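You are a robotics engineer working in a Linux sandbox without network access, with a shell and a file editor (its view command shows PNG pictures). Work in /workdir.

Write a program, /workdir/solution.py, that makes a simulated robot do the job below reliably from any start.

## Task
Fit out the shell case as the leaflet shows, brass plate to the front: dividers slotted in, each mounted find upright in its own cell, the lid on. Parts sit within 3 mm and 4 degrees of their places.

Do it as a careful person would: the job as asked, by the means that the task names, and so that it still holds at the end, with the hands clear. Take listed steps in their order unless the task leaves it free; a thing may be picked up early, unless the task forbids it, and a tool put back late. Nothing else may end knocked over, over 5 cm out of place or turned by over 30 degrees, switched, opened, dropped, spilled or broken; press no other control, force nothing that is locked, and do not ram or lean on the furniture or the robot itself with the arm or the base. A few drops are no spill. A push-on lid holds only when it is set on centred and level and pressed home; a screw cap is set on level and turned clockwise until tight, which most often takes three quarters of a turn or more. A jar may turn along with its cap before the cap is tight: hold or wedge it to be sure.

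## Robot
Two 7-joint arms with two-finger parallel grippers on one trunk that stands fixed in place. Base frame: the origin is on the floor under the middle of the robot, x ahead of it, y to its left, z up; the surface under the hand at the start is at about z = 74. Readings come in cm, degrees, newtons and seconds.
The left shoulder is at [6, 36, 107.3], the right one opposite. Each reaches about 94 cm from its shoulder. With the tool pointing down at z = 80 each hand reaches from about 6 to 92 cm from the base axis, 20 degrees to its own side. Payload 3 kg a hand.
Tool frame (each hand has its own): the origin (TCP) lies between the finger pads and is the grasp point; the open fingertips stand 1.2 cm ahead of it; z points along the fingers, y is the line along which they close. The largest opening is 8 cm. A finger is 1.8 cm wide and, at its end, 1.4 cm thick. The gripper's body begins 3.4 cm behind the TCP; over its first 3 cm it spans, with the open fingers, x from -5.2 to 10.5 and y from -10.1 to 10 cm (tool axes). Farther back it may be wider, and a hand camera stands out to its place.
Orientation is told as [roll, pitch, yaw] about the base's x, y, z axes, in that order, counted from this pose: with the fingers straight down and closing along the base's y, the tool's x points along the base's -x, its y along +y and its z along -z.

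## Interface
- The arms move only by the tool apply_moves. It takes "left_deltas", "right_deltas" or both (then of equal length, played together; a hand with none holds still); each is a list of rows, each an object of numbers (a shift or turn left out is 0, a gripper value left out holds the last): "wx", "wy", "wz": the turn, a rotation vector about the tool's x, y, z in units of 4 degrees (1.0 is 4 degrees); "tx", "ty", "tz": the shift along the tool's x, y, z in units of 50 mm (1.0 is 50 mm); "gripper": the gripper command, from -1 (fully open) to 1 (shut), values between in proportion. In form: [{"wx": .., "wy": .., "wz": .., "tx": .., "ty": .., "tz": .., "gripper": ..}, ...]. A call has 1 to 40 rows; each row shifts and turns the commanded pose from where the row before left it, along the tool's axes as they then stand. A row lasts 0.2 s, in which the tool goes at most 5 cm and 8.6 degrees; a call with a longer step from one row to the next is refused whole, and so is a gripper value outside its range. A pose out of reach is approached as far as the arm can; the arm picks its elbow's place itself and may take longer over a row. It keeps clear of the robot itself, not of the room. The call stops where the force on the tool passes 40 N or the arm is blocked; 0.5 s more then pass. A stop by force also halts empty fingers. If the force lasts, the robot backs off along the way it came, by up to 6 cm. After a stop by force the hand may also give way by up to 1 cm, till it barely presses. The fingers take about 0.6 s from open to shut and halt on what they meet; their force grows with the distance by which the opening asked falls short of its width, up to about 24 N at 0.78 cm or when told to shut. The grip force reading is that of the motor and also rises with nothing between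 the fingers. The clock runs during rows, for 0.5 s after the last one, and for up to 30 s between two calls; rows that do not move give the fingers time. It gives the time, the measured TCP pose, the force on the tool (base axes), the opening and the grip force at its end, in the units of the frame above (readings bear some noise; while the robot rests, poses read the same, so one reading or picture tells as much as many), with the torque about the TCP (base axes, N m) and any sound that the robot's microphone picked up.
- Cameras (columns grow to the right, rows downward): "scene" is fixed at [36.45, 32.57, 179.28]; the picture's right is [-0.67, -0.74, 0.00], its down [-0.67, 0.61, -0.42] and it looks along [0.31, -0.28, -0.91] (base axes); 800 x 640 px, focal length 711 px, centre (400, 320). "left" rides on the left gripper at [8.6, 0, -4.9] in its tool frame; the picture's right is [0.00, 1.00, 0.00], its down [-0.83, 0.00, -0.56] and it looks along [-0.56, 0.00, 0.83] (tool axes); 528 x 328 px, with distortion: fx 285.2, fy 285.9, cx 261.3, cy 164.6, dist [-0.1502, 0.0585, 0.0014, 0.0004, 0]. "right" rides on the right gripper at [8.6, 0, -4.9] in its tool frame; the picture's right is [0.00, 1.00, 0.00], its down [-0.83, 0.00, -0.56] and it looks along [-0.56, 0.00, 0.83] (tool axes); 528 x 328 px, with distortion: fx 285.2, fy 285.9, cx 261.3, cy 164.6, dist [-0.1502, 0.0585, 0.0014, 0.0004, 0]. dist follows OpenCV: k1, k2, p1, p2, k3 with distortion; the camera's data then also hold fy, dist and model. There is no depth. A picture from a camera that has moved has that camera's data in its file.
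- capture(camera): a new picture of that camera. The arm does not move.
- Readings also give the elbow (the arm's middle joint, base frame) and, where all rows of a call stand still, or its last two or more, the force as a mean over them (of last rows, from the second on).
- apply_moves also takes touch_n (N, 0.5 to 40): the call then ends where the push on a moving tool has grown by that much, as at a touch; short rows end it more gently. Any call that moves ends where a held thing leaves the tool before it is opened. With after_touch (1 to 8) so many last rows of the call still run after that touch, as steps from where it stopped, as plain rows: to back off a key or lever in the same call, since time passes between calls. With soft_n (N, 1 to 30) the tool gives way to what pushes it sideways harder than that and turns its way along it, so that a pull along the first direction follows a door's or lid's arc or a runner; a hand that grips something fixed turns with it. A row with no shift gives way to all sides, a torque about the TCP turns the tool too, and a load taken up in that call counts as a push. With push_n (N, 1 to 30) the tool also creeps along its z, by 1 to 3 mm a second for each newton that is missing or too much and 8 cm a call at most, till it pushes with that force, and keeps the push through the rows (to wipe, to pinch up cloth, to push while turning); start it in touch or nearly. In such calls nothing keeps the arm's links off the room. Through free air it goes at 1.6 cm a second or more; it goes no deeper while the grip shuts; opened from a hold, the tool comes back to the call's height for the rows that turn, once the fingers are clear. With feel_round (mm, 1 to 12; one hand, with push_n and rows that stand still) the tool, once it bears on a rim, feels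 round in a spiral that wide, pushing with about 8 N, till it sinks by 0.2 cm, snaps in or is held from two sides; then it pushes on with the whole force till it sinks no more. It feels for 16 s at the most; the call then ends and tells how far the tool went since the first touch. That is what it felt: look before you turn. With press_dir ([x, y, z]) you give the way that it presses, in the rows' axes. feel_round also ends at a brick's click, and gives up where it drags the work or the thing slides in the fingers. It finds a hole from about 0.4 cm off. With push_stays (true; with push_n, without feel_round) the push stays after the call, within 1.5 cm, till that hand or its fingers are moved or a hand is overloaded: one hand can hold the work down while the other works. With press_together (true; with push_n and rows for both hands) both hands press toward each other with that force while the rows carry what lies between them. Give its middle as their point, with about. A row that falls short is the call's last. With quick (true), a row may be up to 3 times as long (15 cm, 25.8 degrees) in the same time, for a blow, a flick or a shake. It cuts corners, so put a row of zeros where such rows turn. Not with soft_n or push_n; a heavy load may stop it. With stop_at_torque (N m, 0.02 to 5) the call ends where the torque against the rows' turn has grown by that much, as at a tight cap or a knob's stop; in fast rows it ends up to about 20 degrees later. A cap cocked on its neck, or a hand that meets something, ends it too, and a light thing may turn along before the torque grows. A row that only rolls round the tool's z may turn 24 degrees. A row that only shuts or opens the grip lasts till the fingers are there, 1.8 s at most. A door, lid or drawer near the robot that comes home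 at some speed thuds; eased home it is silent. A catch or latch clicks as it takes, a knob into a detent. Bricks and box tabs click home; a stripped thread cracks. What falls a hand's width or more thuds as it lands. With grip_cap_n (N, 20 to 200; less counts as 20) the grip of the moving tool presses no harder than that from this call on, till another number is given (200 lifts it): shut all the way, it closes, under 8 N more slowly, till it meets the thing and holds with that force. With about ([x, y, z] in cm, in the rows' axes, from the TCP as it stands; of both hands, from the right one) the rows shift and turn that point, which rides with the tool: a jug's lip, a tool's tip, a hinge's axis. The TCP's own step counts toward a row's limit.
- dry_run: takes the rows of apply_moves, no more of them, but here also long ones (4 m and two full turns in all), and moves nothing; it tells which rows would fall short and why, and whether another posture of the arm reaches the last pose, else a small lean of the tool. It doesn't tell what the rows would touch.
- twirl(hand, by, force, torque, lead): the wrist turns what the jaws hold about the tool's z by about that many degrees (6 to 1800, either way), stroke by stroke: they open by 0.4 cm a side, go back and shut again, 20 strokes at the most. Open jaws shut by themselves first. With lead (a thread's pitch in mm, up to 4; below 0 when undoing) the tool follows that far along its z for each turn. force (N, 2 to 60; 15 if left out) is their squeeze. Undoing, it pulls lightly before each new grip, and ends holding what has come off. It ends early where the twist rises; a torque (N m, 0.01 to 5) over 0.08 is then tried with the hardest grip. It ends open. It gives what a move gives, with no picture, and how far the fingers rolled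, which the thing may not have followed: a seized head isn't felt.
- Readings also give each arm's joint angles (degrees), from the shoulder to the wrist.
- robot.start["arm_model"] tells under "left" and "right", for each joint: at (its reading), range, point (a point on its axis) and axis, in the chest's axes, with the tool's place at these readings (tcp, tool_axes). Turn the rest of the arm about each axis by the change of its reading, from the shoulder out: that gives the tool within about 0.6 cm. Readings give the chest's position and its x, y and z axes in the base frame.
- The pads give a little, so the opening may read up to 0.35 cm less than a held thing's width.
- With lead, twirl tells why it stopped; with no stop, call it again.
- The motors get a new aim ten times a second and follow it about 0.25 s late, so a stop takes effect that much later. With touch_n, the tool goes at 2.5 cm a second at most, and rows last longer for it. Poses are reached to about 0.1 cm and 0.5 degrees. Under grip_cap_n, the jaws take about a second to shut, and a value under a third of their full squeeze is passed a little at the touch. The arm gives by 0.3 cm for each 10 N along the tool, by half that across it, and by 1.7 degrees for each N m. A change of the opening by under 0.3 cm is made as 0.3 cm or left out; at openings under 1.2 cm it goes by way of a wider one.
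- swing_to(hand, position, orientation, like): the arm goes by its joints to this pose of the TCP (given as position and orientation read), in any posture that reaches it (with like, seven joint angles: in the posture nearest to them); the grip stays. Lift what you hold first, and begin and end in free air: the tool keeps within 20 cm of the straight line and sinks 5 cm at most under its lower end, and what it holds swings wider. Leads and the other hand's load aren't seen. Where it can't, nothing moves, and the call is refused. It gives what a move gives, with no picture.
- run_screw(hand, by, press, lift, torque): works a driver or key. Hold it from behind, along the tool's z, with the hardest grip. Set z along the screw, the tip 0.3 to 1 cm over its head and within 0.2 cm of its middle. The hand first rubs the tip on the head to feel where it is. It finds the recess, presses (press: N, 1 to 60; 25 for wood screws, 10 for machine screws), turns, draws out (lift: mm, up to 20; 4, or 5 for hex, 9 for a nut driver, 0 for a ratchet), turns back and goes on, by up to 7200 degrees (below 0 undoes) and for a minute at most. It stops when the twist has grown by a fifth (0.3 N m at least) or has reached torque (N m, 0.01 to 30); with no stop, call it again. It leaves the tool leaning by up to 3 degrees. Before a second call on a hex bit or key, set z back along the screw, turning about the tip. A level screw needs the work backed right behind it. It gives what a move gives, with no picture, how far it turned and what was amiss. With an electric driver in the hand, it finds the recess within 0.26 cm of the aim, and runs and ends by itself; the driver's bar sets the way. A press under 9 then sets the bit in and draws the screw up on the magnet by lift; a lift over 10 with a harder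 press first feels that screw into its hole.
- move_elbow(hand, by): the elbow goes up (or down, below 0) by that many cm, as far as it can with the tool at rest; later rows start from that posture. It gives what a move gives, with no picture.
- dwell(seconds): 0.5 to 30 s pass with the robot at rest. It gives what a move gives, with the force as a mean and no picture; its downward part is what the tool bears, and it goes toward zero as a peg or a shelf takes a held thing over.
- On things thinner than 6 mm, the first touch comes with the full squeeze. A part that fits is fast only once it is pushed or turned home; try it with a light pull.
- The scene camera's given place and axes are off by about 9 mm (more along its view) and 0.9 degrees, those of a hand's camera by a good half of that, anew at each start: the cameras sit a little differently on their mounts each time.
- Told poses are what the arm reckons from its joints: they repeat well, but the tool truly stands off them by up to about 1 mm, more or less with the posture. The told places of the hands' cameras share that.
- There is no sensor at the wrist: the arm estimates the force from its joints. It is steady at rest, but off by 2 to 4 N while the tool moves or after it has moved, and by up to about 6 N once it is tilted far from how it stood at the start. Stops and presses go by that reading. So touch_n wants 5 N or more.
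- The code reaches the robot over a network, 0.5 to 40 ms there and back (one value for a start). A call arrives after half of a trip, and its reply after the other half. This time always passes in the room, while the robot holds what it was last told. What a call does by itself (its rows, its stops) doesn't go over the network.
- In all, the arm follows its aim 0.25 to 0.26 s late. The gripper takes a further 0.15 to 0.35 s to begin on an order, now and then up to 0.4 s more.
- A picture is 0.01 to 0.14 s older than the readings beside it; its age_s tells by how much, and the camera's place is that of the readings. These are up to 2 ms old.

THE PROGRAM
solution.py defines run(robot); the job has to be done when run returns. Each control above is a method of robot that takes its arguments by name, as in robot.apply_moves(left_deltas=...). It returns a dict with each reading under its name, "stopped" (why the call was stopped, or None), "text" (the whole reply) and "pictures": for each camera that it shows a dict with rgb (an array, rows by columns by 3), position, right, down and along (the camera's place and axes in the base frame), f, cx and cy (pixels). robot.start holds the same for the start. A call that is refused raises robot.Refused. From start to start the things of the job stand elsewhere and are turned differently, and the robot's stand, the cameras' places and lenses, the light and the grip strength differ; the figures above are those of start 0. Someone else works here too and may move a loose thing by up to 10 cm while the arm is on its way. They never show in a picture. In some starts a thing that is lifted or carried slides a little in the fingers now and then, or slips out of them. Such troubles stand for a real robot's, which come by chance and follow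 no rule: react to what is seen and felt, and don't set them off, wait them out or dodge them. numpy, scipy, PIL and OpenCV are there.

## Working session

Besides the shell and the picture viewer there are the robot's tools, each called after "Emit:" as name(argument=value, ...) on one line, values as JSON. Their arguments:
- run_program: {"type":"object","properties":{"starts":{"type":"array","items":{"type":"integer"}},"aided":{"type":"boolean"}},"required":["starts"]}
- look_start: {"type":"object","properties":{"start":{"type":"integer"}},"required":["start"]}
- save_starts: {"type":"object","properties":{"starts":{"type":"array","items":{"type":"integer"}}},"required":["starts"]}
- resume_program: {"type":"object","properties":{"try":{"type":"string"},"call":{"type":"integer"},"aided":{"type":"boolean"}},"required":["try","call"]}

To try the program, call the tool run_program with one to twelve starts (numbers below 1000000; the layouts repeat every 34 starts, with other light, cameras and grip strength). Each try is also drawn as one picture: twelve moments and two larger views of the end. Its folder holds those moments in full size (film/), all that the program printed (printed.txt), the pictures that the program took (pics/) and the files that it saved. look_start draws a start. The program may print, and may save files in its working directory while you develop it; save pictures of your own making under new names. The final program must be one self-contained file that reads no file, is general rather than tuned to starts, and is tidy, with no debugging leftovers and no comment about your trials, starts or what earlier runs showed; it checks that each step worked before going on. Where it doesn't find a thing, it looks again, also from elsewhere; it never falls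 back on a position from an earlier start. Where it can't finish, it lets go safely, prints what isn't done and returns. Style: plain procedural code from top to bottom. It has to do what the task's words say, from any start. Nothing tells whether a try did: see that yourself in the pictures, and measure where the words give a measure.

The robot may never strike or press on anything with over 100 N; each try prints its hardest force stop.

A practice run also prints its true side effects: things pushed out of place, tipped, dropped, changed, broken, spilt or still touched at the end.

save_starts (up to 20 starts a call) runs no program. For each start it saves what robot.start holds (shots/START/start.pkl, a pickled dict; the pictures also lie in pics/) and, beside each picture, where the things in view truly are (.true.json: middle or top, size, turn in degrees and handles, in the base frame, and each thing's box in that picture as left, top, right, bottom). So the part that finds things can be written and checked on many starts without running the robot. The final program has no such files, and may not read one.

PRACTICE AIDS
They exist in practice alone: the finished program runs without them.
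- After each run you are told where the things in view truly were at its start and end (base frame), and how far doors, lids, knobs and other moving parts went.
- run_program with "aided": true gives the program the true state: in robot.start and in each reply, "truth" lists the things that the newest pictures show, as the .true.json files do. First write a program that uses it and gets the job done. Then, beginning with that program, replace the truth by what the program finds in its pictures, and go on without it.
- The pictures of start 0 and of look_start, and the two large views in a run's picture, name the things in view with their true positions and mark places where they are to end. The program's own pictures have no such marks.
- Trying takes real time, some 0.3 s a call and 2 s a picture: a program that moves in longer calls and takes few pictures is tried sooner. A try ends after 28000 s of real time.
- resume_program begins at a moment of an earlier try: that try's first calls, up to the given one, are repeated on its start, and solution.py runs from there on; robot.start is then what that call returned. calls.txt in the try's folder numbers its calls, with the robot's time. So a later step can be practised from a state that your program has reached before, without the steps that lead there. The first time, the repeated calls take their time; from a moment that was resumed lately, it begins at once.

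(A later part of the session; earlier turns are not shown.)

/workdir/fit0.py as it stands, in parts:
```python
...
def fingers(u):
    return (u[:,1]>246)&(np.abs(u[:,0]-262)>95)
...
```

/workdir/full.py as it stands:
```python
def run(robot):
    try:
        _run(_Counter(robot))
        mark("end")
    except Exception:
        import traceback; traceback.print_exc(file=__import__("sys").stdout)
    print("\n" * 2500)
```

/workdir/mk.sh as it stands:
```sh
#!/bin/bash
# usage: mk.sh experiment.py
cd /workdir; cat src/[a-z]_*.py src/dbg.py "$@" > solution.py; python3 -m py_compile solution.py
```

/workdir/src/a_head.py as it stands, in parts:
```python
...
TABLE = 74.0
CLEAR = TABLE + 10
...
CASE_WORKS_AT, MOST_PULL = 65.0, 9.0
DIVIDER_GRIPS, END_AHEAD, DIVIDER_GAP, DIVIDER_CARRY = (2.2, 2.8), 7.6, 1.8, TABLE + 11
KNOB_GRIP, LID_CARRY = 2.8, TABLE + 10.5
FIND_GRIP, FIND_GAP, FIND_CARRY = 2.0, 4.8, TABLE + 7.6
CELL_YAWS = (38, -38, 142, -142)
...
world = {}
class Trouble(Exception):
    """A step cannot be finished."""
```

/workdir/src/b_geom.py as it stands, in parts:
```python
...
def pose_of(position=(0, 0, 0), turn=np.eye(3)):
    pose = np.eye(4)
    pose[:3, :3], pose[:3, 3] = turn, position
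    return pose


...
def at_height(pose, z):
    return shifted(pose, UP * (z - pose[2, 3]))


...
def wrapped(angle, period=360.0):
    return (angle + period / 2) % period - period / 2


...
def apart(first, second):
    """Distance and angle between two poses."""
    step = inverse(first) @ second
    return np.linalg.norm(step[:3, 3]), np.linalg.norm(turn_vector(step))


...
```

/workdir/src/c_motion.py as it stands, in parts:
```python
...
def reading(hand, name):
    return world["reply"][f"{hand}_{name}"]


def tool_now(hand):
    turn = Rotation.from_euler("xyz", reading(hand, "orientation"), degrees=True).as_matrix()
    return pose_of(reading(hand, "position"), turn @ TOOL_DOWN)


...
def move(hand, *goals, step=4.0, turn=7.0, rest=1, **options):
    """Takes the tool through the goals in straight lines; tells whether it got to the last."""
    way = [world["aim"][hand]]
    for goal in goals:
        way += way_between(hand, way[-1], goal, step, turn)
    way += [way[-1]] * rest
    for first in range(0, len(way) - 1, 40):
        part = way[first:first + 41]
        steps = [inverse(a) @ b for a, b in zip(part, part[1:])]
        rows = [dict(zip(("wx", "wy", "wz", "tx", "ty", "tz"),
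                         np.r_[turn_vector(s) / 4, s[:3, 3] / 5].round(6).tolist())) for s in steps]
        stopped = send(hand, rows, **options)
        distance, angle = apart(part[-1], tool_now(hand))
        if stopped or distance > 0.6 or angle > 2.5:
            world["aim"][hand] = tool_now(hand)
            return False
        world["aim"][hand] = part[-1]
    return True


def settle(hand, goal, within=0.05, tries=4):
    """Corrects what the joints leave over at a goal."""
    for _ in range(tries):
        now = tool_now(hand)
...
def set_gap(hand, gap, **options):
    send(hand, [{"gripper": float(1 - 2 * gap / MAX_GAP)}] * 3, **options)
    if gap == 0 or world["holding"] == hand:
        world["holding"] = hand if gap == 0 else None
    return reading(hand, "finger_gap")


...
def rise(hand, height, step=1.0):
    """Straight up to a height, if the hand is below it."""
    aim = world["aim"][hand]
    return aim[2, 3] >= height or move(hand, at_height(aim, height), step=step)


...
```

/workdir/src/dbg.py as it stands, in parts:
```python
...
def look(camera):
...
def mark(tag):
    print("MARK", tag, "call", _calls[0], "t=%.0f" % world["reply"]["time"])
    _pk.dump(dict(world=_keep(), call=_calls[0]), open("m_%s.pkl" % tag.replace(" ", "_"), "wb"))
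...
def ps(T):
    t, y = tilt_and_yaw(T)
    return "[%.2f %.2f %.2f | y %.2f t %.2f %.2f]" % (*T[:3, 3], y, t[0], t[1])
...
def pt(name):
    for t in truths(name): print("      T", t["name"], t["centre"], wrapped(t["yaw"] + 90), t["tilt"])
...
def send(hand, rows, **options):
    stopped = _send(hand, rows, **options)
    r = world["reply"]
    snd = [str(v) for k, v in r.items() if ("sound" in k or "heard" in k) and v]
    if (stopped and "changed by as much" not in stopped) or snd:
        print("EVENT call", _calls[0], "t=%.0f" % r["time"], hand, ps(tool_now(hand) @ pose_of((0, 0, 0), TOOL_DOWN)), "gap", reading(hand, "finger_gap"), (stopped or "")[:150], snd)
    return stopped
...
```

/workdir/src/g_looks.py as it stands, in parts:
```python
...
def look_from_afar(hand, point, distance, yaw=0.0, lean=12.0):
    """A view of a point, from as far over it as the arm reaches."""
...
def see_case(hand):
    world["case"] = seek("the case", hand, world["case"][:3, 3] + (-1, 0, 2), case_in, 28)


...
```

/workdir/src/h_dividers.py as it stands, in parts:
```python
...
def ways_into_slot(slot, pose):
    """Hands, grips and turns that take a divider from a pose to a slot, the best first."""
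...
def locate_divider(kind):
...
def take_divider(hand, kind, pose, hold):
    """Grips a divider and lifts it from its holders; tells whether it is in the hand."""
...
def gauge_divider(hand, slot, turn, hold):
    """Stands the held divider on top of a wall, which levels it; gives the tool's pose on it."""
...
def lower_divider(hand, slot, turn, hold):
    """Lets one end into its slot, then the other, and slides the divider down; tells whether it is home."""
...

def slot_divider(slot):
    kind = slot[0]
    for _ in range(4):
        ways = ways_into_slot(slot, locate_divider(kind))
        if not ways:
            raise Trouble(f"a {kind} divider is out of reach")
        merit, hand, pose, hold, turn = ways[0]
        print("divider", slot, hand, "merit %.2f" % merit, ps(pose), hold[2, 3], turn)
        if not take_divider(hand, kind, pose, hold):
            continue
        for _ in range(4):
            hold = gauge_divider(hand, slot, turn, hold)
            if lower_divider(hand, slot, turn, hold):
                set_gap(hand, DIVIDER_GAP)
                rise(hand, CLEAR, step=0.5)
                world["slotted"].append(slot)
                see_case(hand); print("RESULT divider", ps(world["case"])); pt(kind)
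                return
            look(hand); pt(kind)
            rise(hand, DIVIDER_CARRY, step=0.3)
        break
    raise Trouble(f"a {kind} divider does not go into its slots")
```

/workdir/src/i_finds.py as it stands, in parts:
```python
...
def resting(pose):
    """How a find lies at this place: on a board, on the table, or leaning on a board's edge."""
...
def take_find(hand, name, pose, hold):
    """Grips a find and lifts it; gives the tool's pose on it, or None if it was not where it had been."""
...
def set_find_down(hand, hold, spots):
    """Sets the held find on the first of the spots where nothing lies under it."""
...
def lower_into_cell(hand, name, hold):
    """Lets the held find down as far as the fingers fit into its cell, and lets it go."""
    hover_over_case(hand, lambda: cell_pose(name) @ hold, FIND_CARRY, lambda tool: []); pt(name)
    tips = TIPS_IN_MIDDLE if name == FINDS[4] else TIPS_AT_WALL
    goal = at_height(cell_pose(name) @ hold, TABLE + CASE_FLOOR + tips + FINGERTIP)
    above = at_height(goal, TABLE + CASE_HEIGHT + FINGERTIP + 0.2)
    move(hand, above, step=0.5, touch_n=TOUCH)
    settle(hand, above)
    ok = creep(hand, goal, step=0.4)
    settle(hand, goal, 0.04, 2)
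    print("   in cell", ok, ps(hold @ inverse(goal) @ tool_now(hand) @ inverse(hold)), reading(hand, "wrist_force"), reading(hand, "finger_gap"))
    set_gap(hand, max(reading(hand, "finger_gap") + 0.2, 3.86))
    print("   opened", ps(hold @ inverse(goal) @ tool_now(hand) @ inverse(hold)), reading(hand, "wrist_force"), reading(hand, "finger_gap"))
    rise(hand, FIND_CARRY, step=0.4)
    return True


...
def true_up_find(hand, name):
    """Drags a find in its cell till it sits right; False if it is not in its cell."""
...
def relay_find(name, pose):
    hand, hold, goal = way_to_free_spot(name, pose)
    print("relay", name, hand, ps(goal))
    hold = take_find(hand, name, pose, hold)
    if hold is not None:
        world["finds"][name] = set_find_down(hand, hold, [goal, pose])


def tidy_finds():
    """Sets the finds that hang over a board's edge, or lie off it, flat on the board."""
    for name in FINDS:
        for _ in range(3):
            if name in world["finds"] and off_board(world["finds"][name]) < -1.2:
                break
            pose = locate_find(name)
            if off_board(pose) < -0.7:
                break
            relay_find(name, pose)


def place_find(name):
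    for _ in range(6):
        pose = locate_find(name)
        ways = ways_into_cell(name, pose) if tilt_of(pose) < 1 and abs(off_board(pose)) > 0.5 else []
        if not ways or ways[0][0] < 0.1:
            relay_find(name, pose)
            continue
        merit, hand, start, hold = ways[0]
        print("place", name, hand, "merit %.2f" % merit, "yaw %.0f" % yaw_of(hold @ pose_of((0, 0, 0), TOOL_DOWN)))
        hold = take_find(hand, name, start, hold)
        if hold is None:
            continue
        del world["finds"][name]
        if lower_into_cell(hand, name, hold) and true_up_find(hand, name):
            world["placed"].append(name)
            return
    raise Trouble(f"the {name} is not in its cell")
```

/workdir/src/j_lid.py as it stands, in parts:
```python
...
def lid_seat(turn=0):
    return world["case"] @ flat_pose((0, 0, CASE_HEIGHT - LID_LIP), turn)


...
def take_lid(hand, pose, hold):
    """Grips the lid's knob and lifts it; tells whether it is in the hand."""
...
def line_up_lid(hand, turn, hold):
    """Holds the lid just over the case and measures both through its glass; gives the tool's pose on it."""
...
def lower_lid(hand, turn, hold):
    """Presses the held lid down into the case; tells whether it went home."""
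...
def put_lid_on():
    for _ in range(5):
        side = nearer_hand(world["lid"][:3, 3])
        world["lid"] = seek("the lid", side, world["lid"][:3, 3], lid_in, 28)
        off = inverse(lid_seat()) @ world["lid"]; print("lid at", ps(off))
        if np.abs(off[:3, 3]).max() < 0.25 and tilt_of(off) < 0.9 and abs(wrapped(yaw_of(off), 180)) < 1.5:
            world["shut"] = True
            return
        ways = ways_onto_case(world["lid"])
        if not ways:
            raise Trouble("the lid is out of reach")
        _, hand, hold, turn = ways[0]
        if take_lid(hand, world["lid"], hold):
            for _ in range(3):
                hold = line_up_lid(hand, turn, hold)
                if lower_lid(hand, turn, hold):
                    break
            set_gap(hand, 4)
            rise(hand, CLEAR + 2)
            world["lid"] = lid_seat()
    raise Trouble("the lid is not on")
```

```bash
cd /workdir; python3 - <<'EOF'
p='src/dbg.py'; s=open(p).read()
s=s.replace('''    if (stopped and "changed''','''    snd += [l[:120] for l in r["text"].splitlines() if any(w in l.lower() for w in ("thud", "sound", "microph", "heard"))]
    if (stopped and "changed''')
open(p,'w').write(s)
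EOF
./mk.sh full.py; cat > rs.py <<'EOF'
"""summary of runs: python3 rs.py 035 [-v]"""
import sys,glob,re
for r in sorted(glob.glob('/workdir/runs/%s*'%sys.argv[1])):
    L=[l.rstrip() for l in open(r+'/printed.txt') if l.strip()]
    print('==',r.split('/')[-1],' '.join('%s:%s'%(l.split()[1],l.split()[3]) for l in L if l.startswith('MARK')), '| relays',sum(l.startswith('relay') for l in L),'drags',sum('dragged' in l for l in L),'div',sum(l.startswith('divider') for l in L),'gauges',sum('on wall' in l for l in L),'lid',sum('lid down' in l for l in L))
    for i,l in enumerate(L):
        if l.startswith(('EVENT','Stopped')): print('  ',l[:230])
        if l.startswith('Traceback'): print('\n'.join(L[i:][-7:]))
EOF
```

```text
(no output)
```

Emit:
run_program(starts=[1,2,16,30], aided=true)

```text
start 1: the program ran to its end; ended at 1431 s after 928 calls; force stops 0; side effects: none; picture: runs/035_start1/film.png
truly, at the start (base frame, cm): long divider middle [85.4, 34.3, 76.1], turned -86.0 degrees; short divider middle [86.7, -25.4, 76.1], turned -93.0 degrees; long divider middle [90.2, 34.6, 76.1], turned -86.0 degrees; short divider middle [91.5, -25.7, 76.1], turned -93.0 degrees; mounted pink scallop middle [72.0, -32.4, 75.8], turned -93.0 degrees; mounted green sea glass middle [60.5, -15.1, 75.6], turned -147.0 degrees; mounted white sand dollar middle [79.9, -25.1, 75.7], turned -93.0 degrees; mounted brown cockle middle [65.0, -35.3, 75.9], turned -61.0 degrees; mounted orange starfish middle [79.3, -19.5, 75.8], turned -95.0 degrees; mounted purple scallop middle [68.1, -19.6, 75.8], turned -37.0 degrees; mounted blue sea glass middle [79.5, -32.9, 75.6], turned -70.0 degrees; mounted beige whelk middle [72.5, -13.4, 76.1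], turned 100.0 degrees; mounted yellow cockle middle [74.2, -26.7, 75.9], turned 80.0 degrees; glazed case lid middle [70.5, 33.3, 76.5], turned -86.0 degrees; mounted shell board middle [76.9, -24.9, 74.8], turned -93.0 degrees
truly, at the end (base frame, cm): long divider middle [81.9, 4.6, 76.5], turned -92.0 degrees; short divider middle [79.0, 8.2, 76.5], turned 179.0 degrees; long divider middle [75.8, 4.8, 76.5], turned -92.0 degrees; short divider middle [78.8, 1.2, 76.5], turned 178.0 degrees; mounted pink scallop middle [85.1, 11.7, 76.2], turned -91.0 degrees; mounted green sea glass middle [85.0, 4.5, 76.0], turned -92.0 degrees; mounted white sand dollar middle [84.8, -2.5, 76.1], turned -19.0 degrees; mounted brown cockle middle [79.0, 11.6, 76.3], turned -91.0 degrees; mounted orange starfish middle [78.9, 4.6, 76.2], turned -93.0 degrees; mounted purple scallop middle [78.6, -2.3, 76.2], turned -92.0 degrees; mounted blue sea glass middle [72.7, 11.9, 76.0], turned -92.0 degrees; mounted beige whelk middle [72.8, 4.8, 76.5], turned -91.0 degrees; mounted yellow cockle middle [72.3, -2.2, 76.3], turned -92.0 degrees; glazed case lid middle [78.9, 4.6, 79.7], turned -92.0 degrees; case lid board middle [75.7, 33.6, 74.8], turned -87.0 degrees

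start 2: the program ran to its end; ended at 1369 s after 862 calls; force stops 0; side effects: none; picture: runs/035_start2/film.png
truly, at the start (base frame, cm): long divider middle [81.0, 44.9, 76.1], turned -85.0 degrees; short divider middle [82.6, -13.5, 76.1], turned -90.0 degrees; long divider middle [85.8, 45.3, 76.1], turned -85.0 degrees; short divider middle [87.4, -13.5, 76.1], turned -90.0 degrees; mounted pink scallop middle [68.2, -22.2, 75.8], turned 44.0 degrees; mounted green sea glass middle [58.2, -4.3, 75.6], turned 62.0 degrees; mounted white sand dollar middle [76.2, -10.3, 75.7], turned -2.0 degrees; mounted brown cockle middle [58.7, -24.1, 75.9], turned -7.0 degrees; mounted orange starfish middle [76.4, -2.6, 75.8], turned 5.0 degrees; mounted purple scallop middle [62.4, -15.2, 75.8], turned 87.0 degrees; mounted blue sea glass middle [75.8, -21.3, 75.6], turned -67.0 degrees; mounted beige whelk middle [68.3, -5.7, 76.1], turned -44.0 degrees; mounted yellow cockle middle [68.3, -13.5, 75.9], turned -113.0 degrees; glazed case lid middle [66.1, 43.5, 76.5], turned -85.0 degrees; shell case middle [73.8, 14.5, 76.3], turned -90.0 degrees; case lid board middle [71.2, 44.0, 74.8], turned -85.0 degrees
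truly, at the end (base frame, cm): long divider middle [76.3, 14.7, 76.5], turned -90.0 degrees; short divider middle [73.2, 18.2, 76.5], turned 180.0 degrees; long divider middle [70.1, 14.7, 76.5], turned -90.0 degrees; short divider middle [73.1, 11.2, 76.5], turned 179.0 degrees; mounted pink scallop middle [79.4, 21.8, 76.2], turned -89.0 degrees; mounted green sea glass middle [79.4, 14.6, 76.0], turned -90.0 degrees; mounted white sand dollar middle [79.1, 7.6, 76.1], turned -19.0 degrees; mounted brown cockle middle [73.1, 21.8, 76.3], turned -91.0 degrees; mounted orange starfish middle [73.2, 14.8, 76.2], turned -19.0 degrees; mounted purple scallop middle [73.1, 7.7, 76.2], turned -92.0 degrees; mounted blue sea glass middle [66.8, 21.8, 76.0], turned -92.0 degrees; mounted beige whelk middle [66.9, 14.9, 76.5], turned -91.0 degrees; mounted yellow cockle middle [66.9, 7.8, 76.3], turned -90.0 degrees; glazed case lid middle [73.3, 14.7, 79.7], turned -90.0 degrees; case lid board middle [71.0, 43.9, 74.8], turned -85.0 degrees

start 16: the program ran to its end; ended at 582 s after 365 calls; force stops 0; side effects: none; picture: runs/035_start16/film.png
truly, at the start (base frame, cm): long divider middle [82.4, 34.2, 76.1], turned -91.0 degrees; short divider middle [82.6, -23.5, 76.1], turned -90.0 degrees; long divider middle [87.2, 34.1, 76.1], turned -91.0 degrees; short divider middle [87.4, -23.5, 76.1], turned -90.0 degrees; mounted pink scallop middle [65.2, -30.8, 75.8], turned 179.0 degrees; mounted green sea glass middle [61.4, -11.5, 75.6], turned 115.0 degrees; mounted white sand dollar middle [78.0, -24.1, 75.7], turned -169.0 degrees; mounted brown cockle middle [55.0, -35.6, 75.7], turned 114.0 degrees; mounted orange starfish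 middle [76.8, -10.7, 75.8], turned -94.0 degrees; mounted purple scallop middle [54.8, -25.1, 75.6], turned 110.0 degrees; mounted blue sea glass middle [75.8, -31.3, 75.6], turned -67.0 degrees; mounted beige whelk middle [68.3, -15.7, 76.1], turned -44.0 degrees; mounted yellow cockle middle [76.0, -17.4, 75.9], turned 108.0 degrees; glazed case lid middle [67.1, 32.2, 76.5], turned -16.0 degrees; mounted shell board middle [72.8, -23.5, 74.8], turned -90.0 degrees; shell case middle [73.8, 4.5, 76.3], turned -90.0 degrees
truly, at the end (base frame, cm): long divider middle [62.3, 4.9, 76.5], turned -91.0 degrees; short divider middle [65.4, 8.4, 76.5], turned -1.0 degrees; long divider middle [84.7, 34.2, 76.1], turned -90.0 degrees; short divider middle [87.0, -24.9, 74.6], turned -90.0 degrees; mounted pink scallop middle [61.5, -30.8, 75.8], turned 178.0 degrees; mounted green sea glass middle [57.8, -11.4, 75.6], turned 114.0 degrees; mounted white sand dollar middle [74.2, -23.8, 75.7], turned -169.0 degrees; mounted brown cockle middle [56.0, -20.9, 75.9], turned 116.0 degrees; mounted orange starfish middle [67.5, -22.1, 75.8], turned -94.0 degrees; mounted purple scallop middle [54.5, -27.4, 75.8], turned 111.0 degrees; mounted blue sea glass middle [72.0, -31.3, 75.6], turned -67.0 degrees; mounted beige whelk middle [64.6, -15.7, 76.1], turned -44.0 degrees; mounted yellow cockle middle [72.3, -17.4, 75.9], turned 107.0 degrees; glazed case lid middle [64.6, 32.2, 76.5], turned -16.0 degrees; case lid board middle [70.1, 34.3, 74.8], turned -90.0 degrees; mounted shell board middle [69.0, -23.5, 74.8], turned -90.0 degrees

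start 30: the program ran to its end; ended at 1181 s after 794 calls; force stops 0; side effects: none; picture: runs/035_start30/film.png
truly, at the start (base frame, cm): long divider middle [81.0, 41.9, 76.1], turned -95.0 degrees; short divider middle [82.6, -13.5, 76.1], turned -90.0 degrees; long divider middle [85.7, 41.5, 76.1], turned -95.0 degrees; short divider middle [87.4, -13.5, 76.1], turned -90.0 degrees; mounted pink scallop middle [68.3, -21.3, 75.8], turned -90.0 degrees; mounted green sea glass middle [59.2, -0.6, 75.6], turned -78.0 degrees; mounted white sand dollar middle [75.8, -13.5, 75.7], turned -90.0 degrees; mounted brown cockle middle [61.6, -25.1, 75.9], turned -155.0 degrees; mounted orange starfish middle [75.8, -5.7, 75.8], turned -113.0 degrees; mounted purple scallop middle [55.0, -13.7, 75.6], turned -165.0 degrees; mounted blue sea glass middle [77.7, -21.7, 75.6], turned 151.0 degrees; mounted beige whelk middle [68.3, -5.7, 76.1], turned -44.0 degrees; mounted yellow cockle middle [69.3, -12.3, 75.9], turned -161.0 degrees; glazed case lid middle [66.0, 43.3, 76.5], turned -95.0 degrees; mounted shell board middle [72.8, -13.5, 74.8], turned -90.0 degrees; shell case middle [73.8, 14.5, 76.3], turned -90.0 degrees
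truly, at the end (base frame, cm): long divider middle [76.7, 14.5, 76.5], turned -90.0 degrees; short divider middle [73.6, 18.0, 76.5], turned -180.0 degrees; long divider middle [70.5, 14.5, 76.5], turned 90.0 degrees; short divider middle [73.6, 11.0, 76.5], turned 180.0 degrees; mounted pink scallop middle [79.7, 21.5, 76.2], turned -89.0 degrees; mounted green sea glass middle [79.8, 14.5, 76.0], turned -90.0 degrees; mounted white sand dollar middle [79.7, 7.3, 76.1], turned -90.0 degrees; mounted brown cockle middle [73.5, 21.3, 76.3], turned -89.0 degrees; mounted orange starfish middle [73.7, 14.4, 76.2], turned -90.0 degrees; mounted purple scallop middle [73.5, 7.5, 76.2], turned -91.0 degrees; mounted blue sea glass middle [67.4, 21.3, 76.0], turned -89.0 degrees; mounted beige whelk middle [67.6, 14.4, 76.5], turned -89.0 degrees; mounted yellow cockle middle [67.3, 7.4, 76.3], turned -91.0 degrees; glazed case lid middle [73.7, 14.5, 79.7], turned -90.0 degrees; case lid board middle [70.4, 42.9, 74.8], turned -95.0 degrees
```

```bash
cd /workdir; python3 rs.py 035
```

```text
== 035_start1 looked:32 tidied:48 drawn:85 slotted:415 placed:819 checked:849 shut:893 end:928 | relays 3 drags 4 div 4 gauges 7 lid 1
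   EVENT call 863 t=1296 left [65.25 32.94 81.17 | y 51.60 t 0.08 -0.06] gap 0.0 stopped in row 8 (left hand): the held thing left the tool; the commanded pose is now the measured one []
== 035_start16 looked:32 tidied:80 drawn:128 end:365 | relays 3 drags 0 div 4 gauges 4 lid 0
   EVENT call 141 t=275 left [75.57 27.08 85.07 | y 58.20 t -0.02 -0.22] gap 0.0 stopped in row 5 (left hand): the held thing left the tool; the commanded pose is now the measured one []
   EVENT call 352 t=542 right [83.61 -25.26 84.11 | y 89.60 t -0.10 -0.20] gap 0.0 stopped in row 6 (right hand): the held thing left the tool; the commanded pose is now the measured one []
   Stopped: a short divider is out of reach. Not fitted: a short divider, the pink scallop, the green sea glass, the white sand dollar, the brown cockle, the orange starfish, the purple scallop, the blue sea glass, the beige whelk, t
== 035_start2 looked:32 tidied:32 drawn:67 slotted:296 placed:699 checked:800 shut:827 end:862 | relays 1 drags 12 div 4 gauges 4 lid 1
== 035_start30 looked:32 tidied:65 drawn:102 slotted:392 placed:722 checked:740 shut:770 end:794 | relays 3 drags 1 div 4 gauges 6 lid 1
```

```bash
cd /workdir; awk '/MARK drawn/{f=1} f' runs/035_start16/printed.txt | grep -v "step \|check_case" | cut -c1-170 | head -50
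```

```text
MARK drawn call 128 t=246
divider ('long', (3.1, 0.0), 0.0) left merit 0.08 [79.87 34.31 74.80 | y -0.46 t 0.00 0.00] 2.2 180
   hover 32 [0.02 0.05 0.00 | y 0.16 t 0.00 0.00] 0.97 [0.   0.   0.19 0.03 0.01 0.  ]
   gripped left t=270 [79.88 31.27 76.99 | y 89.90 t 0.00 0.00] F [-0.4, 0.7, -1.2] gap 0.38 24.0  
EVENT call 141 t=275 left [75.57 27.08 85.07 | y 58.20 t -0.02 -0.22] gap 0.0 stopped in row 5 (left hand): the held thing left the tool; the commanded pose is now the me
   on wall [0.08 0.05 -0.72 | y 0.06 t 0.00 0.00] False
   held 36 [-0.31 0.02 0.00 | y -0.33 t 0.00 0.00] 0.38 [0.   0.   0.2  0.03 0.5  0.  ]
RESULT divider [65.11 4.56 74.00 | y 0.52 t 0.00 0.00]
      T long divider [78.3, 31.7, 76.1] -20.0 0
      T long divider [84.7, 34.2, 76.1] 0.0 0
divider ('long', (-3.1, 0.0), 0.0) left merit 0.01 [78.23 31.63 74.80 | y 160.05 t 0.00 0.00] 2.8 180
   hover 40 [0.01 -0.07 0.00 | y 0.02 t 0.00 0.00] 0.86 [0.   0.   0.19 0.03 0.01 0.  ]
   gripped left t=346 [79.28 34.59 77.61 | y -110.20 t 0.09 -0.03] F [-2.5, 0.4, -2.0] gap 0.36 24.2  
   on wall [0.07 -0.09 0.01 | y -0.13 t 0.10 -0.00] True
   held 42 [0.22 -0.01 0.00 | y 0.20 t 0.00 0.00] 0.59 [0.   0.   0.15 0.02 0.01 0.  ]
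      T long divider [62.2, 4.4, 78.2] 0.0 9
      T long divider [84.7, 34.2, 76.1] 0.0 0
   on wall [-0.07 0.10 0.91 | y 0.29 t -0.30 -0.10] True
   held 46 [-0.13 0.27 0.00 | y 0.24 t 0.00 0.00] 0.58 [0.   0.   0.14 0.02 0.01 0.  ]
RESULT divider [65.24 4.81 74.00 | y -0.41 t 0.00 0.00]
      T long divider [62.2, 4.8, 76.5] -1.0 0
      T long divider [84.7, 34.2, 76.1] 0.0 0
divider ('short', (0.0, 3.5), 90.0) right merit 0.10 [79.02 -23.43 74.80 | y -0.22 t 0.00 0.00] 2.2 0
   hover 50 [-0.05 0.00 0.00 | y 0.04 t 0.00 0.00] 0.68 [0.   0.   0.16 0.02 0.01 0.  ]
   gripped right t=462 [78.88 -25.26 76.98 | y 89.50 t 0.10 -0.00] F [-1.1, -1.4, -1.1] gap 0.36 23.9  
   on wall [0.03 0.18 1.12 | y 0.04 t 0.50 0.00] True
   held 52 [-0.05 0.00 0.00 | y -0.07 t 0.00 0.00] 0.5 [0.   0.   0.12 0.02 0.5  0.  ]
RESULT divider [65.36 4.97 74.00 | y -0.62 t 0.00 0.00]
      T short divider [65.4, 8.4, 76.5] 89.0 0
      T short divider [83.7, -23.6, 76.1] 0.0 0
divider ('short', (0.0, -3.5), 90.0) right merit 0.09 [83.71 -23.51 74.80 | y -0.56 t 0.00 0.00] 2.2 0
   hover 56 [-0.11 0.08 0.00 | y 0.39 t 0.00 0.00] 0.98 [0.   0.   0.25 0.03 0.01 0.  ]
   gripped right t=538 [83.58 -25.28 76.94 | y 89.60 t -0.10 -0.10] F [0.4, -0.4, 0.6] gap 0.36 24.6  
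EVENT call 352 t=542 right [83.61 -25.26 84.11 | y 89.60 t -0.10 -0.20] gap 0.0 stopped in row 6 (right hand): the held thing left the tool; the commanded pose is now the
Stopped: a short divider is out of reach. Not fitted: a short divider, the pink scallop, the green sea glass, the white sand dollar, the brown cockle, the orange starfish
MARK end call 365 t=582
```

View /workdir/runs/035_start16/film.png

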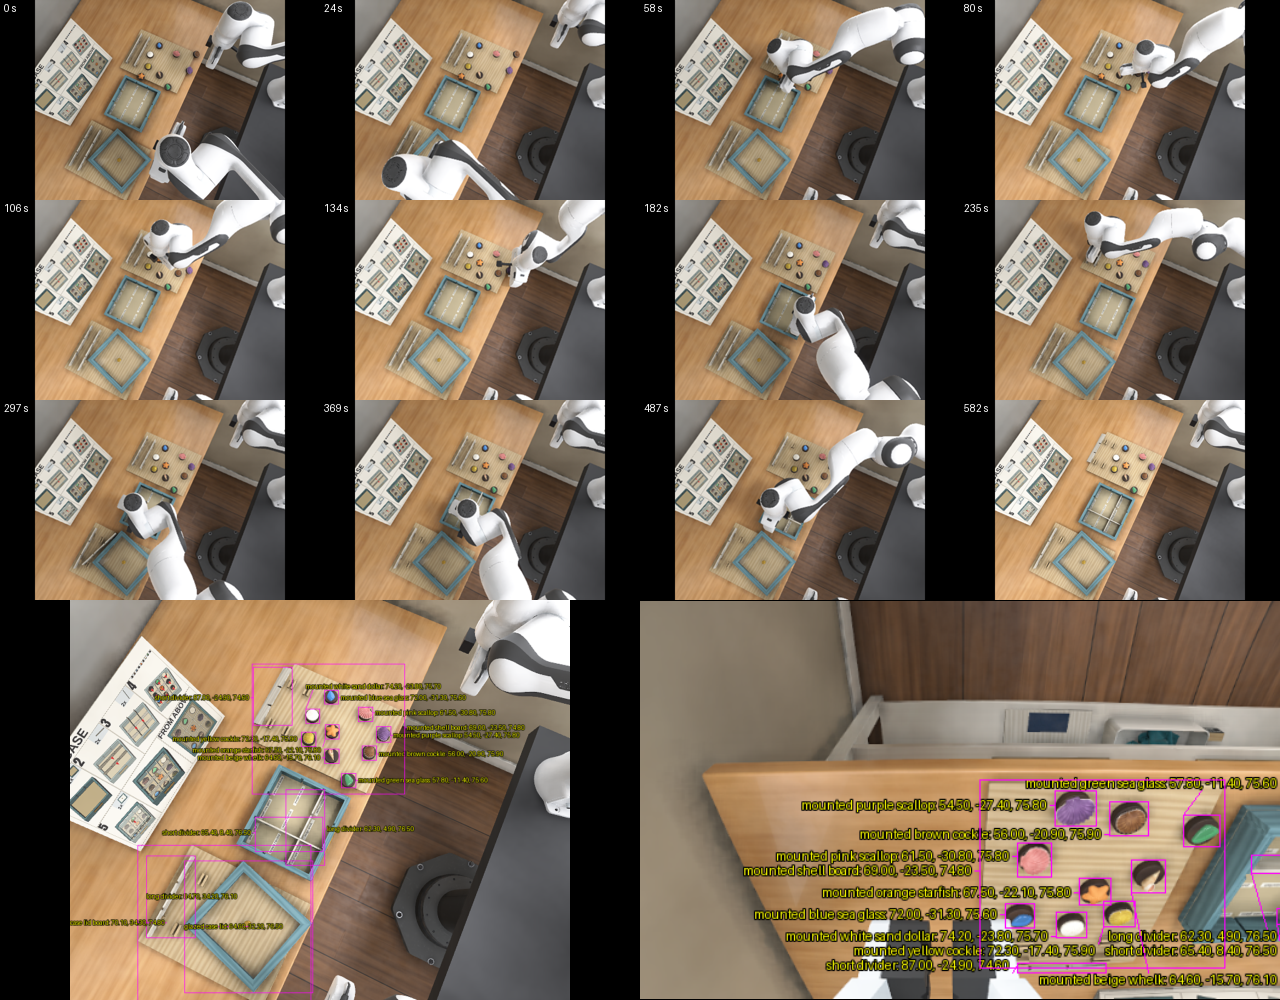

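```bash
cd /workdir
python3 - <<'EOF'
p='src/a_head.py'; s=open(p).read()
s=s.replace('''    """A step cannot be finished."""
''','''    """A step cannot be finished."""


class Slipped(Exception):
    """The carried part has left the fingers."""
''')
s=s.replace("(2.2, 2.8), 7.6, 1.8, TABLE + 11","(2.2, 2.8), 7.6, 1.8, TABLE + 8.6")
s=s.replace("2.0, 4.8, TABLE + 7.6","2.0, 4.8, TABLE + 7.2")
open(p,'w').write(s)
p='src/c_motion.py'; s=open(p).read()
s=s.replace('''        distance, angle = apart(part[-1], tool_now(hand))
        if stopped or distance > 0.6 or angle > 2.5:
            world["aim"][hand] = tool_now(hand)
            return False
        world["aim"][hand] = part[-1]
    return True
''','''        distance, angle = apart(part[-1], tool_now(hand))
        short = bool(stopped) or distance > 0.6 or angle > 2.5
        world["aim"][hand] = tool_now(hand) if short else part[-1]
        if world["holding"] == hand and reading(hand, "finger_gap") < 0.15:
            world["holding"], world["slipped_at"] = None, tool_now(hand)[:3, 3]
            dbg_slip(hand)
            raise Slipped
        if short:
            return False
    return True
''')
open(p,'w').write(s)

p='src/h_dividers.py'; s=open(p).read()
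old=s[s.index('def slot_divider(slot):'):]
new='''def seat_divider(hand, slot, turn, hold):
    """Puts the held divider into its slots and lets it go."""
    for _ in range(5):
        hold = gauge_divider(hand, slot, turn, hold)
        if lower_divider(hand, slot, turn, hold):
            set_gap(hand, DIVIDER_GAP)
            rise(hand, CLEAR, step=0.5)
            return
        look(hand); pt(slot[0])
        rise(hand, DIVIDER_CARRY + 1.5, step=0.3)
    raise Trouble(f"a {slot[0]} divider does not go into its slots")


def slot_divider(slot):
    kind = slot[0]
    for _ in range(6):
        ways = ways_into_slot(slot, locate_divider(kind))
        if not ways:
            raise Trouble(f"a {kind} divider is out of reach")
        merit, hand, pose, hold, turn = ways[0]
        print("divider", slot, hand, "merit %.2f" % merit, ps(pose), hold[2, 3], turn)
        try:
            if take_divider(hand, kind, pose, hold):
                seat_divider(hand, slot, turn, hold)
                world["slotted"].append(slot)
                see_case(hand); print("RESULT divider", ps(world["case"])); pt(kind)
                return
        except Slipped:
            continue
    raise Trouble(f"a {kind} divider does not go into its slots")
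'''
s=s.replace(old,new)
open(p,'w').write(s)

p='src/i_finds.py'; s=open(p).read()
old=s[s.index('    hold = take_find(hand, name, pose, hold)\n    if hold is not None:'):s.index('def tidy_finds')]
new='''    try:
        hold = take_find(hand, name, pose, hold)
        if hold is not None:
            world["finds"][name] = set_find_down(hand, hold, [goal, pose])
    except Slipped:
        world["finds"][name] = resting(pose_of(world["slipped_at"]))


'''
s=s.replace(old,new)
old=s[s.index('        hold = take_find(hand, name, start, hold)\n'):]
new='''        try:
            hold = take_find(hand, name, start, hold)
            if hold is None:
                continue
            del world["finds"][name]
            lower_into_cell(hand, name, hold)
        except Slipped:
            world["finds"][name] = resting(pose_of(world["slipped_at"]))
            continue
        if true_up_find(hand, name):
            world["placed"].append(name)
            return
    raise Trouble(f"the {name} is not in its cell")
'''
s=s.replace(old,new).replace('''    rise(hand, FIND_CARRY, step=0.4)
    return True
''','''    rise(hand, FIND_CARRY, step=0.4)
''')
open(p,'w').write(s)

p='src/j_lid.py'; s=open(p).read()
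old=s[s.index('        if take_lid(hand, world["lid"], hold):'):]
new='''        try:
            if take_lid(hand, world["lid"], hold):
                for _ in range(3):
                    hold = line_up_lid(hand, turn, hold)
                    if lower_lid(hand, turn, hold):
                        break
                set_gap(hand, 4)
                rise(hand, CLEAR + 2)
                world["lid"] = lid_seat()
        except Slipped:
            world["lid"] = at_height(pose_of(world["slipped_at"]), TABLE)
    raise Trouble("the lid is not on")
'''
s=s.replace(old,new)
open(p,'w').write(s)
p='src/dbg.py'; s=open(p).read()
s+='''_slips = [0]
def dbg_slip(hand):
    at = world["slipped_at"].copy()
    v = look_from_afar(hand, at * (1, 1, 0) + (0, 0, 75), 30)
    T = sorted(world.get("truth") or [], key=lambda t: np.hypot(*(np.array(t["centre"]) - at)[:2]))
    T = [t for t in T if "board" not in t["name"] and "shell case" not in t["name"]]
    _slips[0] += 1
    print("EVENT slip", _slips[0], "view", v["n"], at, "; ".join("%s %s y%d t%d" % (t["name"].replace("mounted ", ""), t["centre"], wrapped(t["yaw"] + 90), t["tilt"]) for t in T[:2]))
    mark("slip%d" % _slips[0])
'''
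open(p,'w').write(s)
EOF
./mk.sh full.py; sed -i 's/l\[:230\]/l[:175].replace("stopped in row","row").replace("; the commanded pose is now the measured one","")/' rs.py
```

```text
(no output)
```

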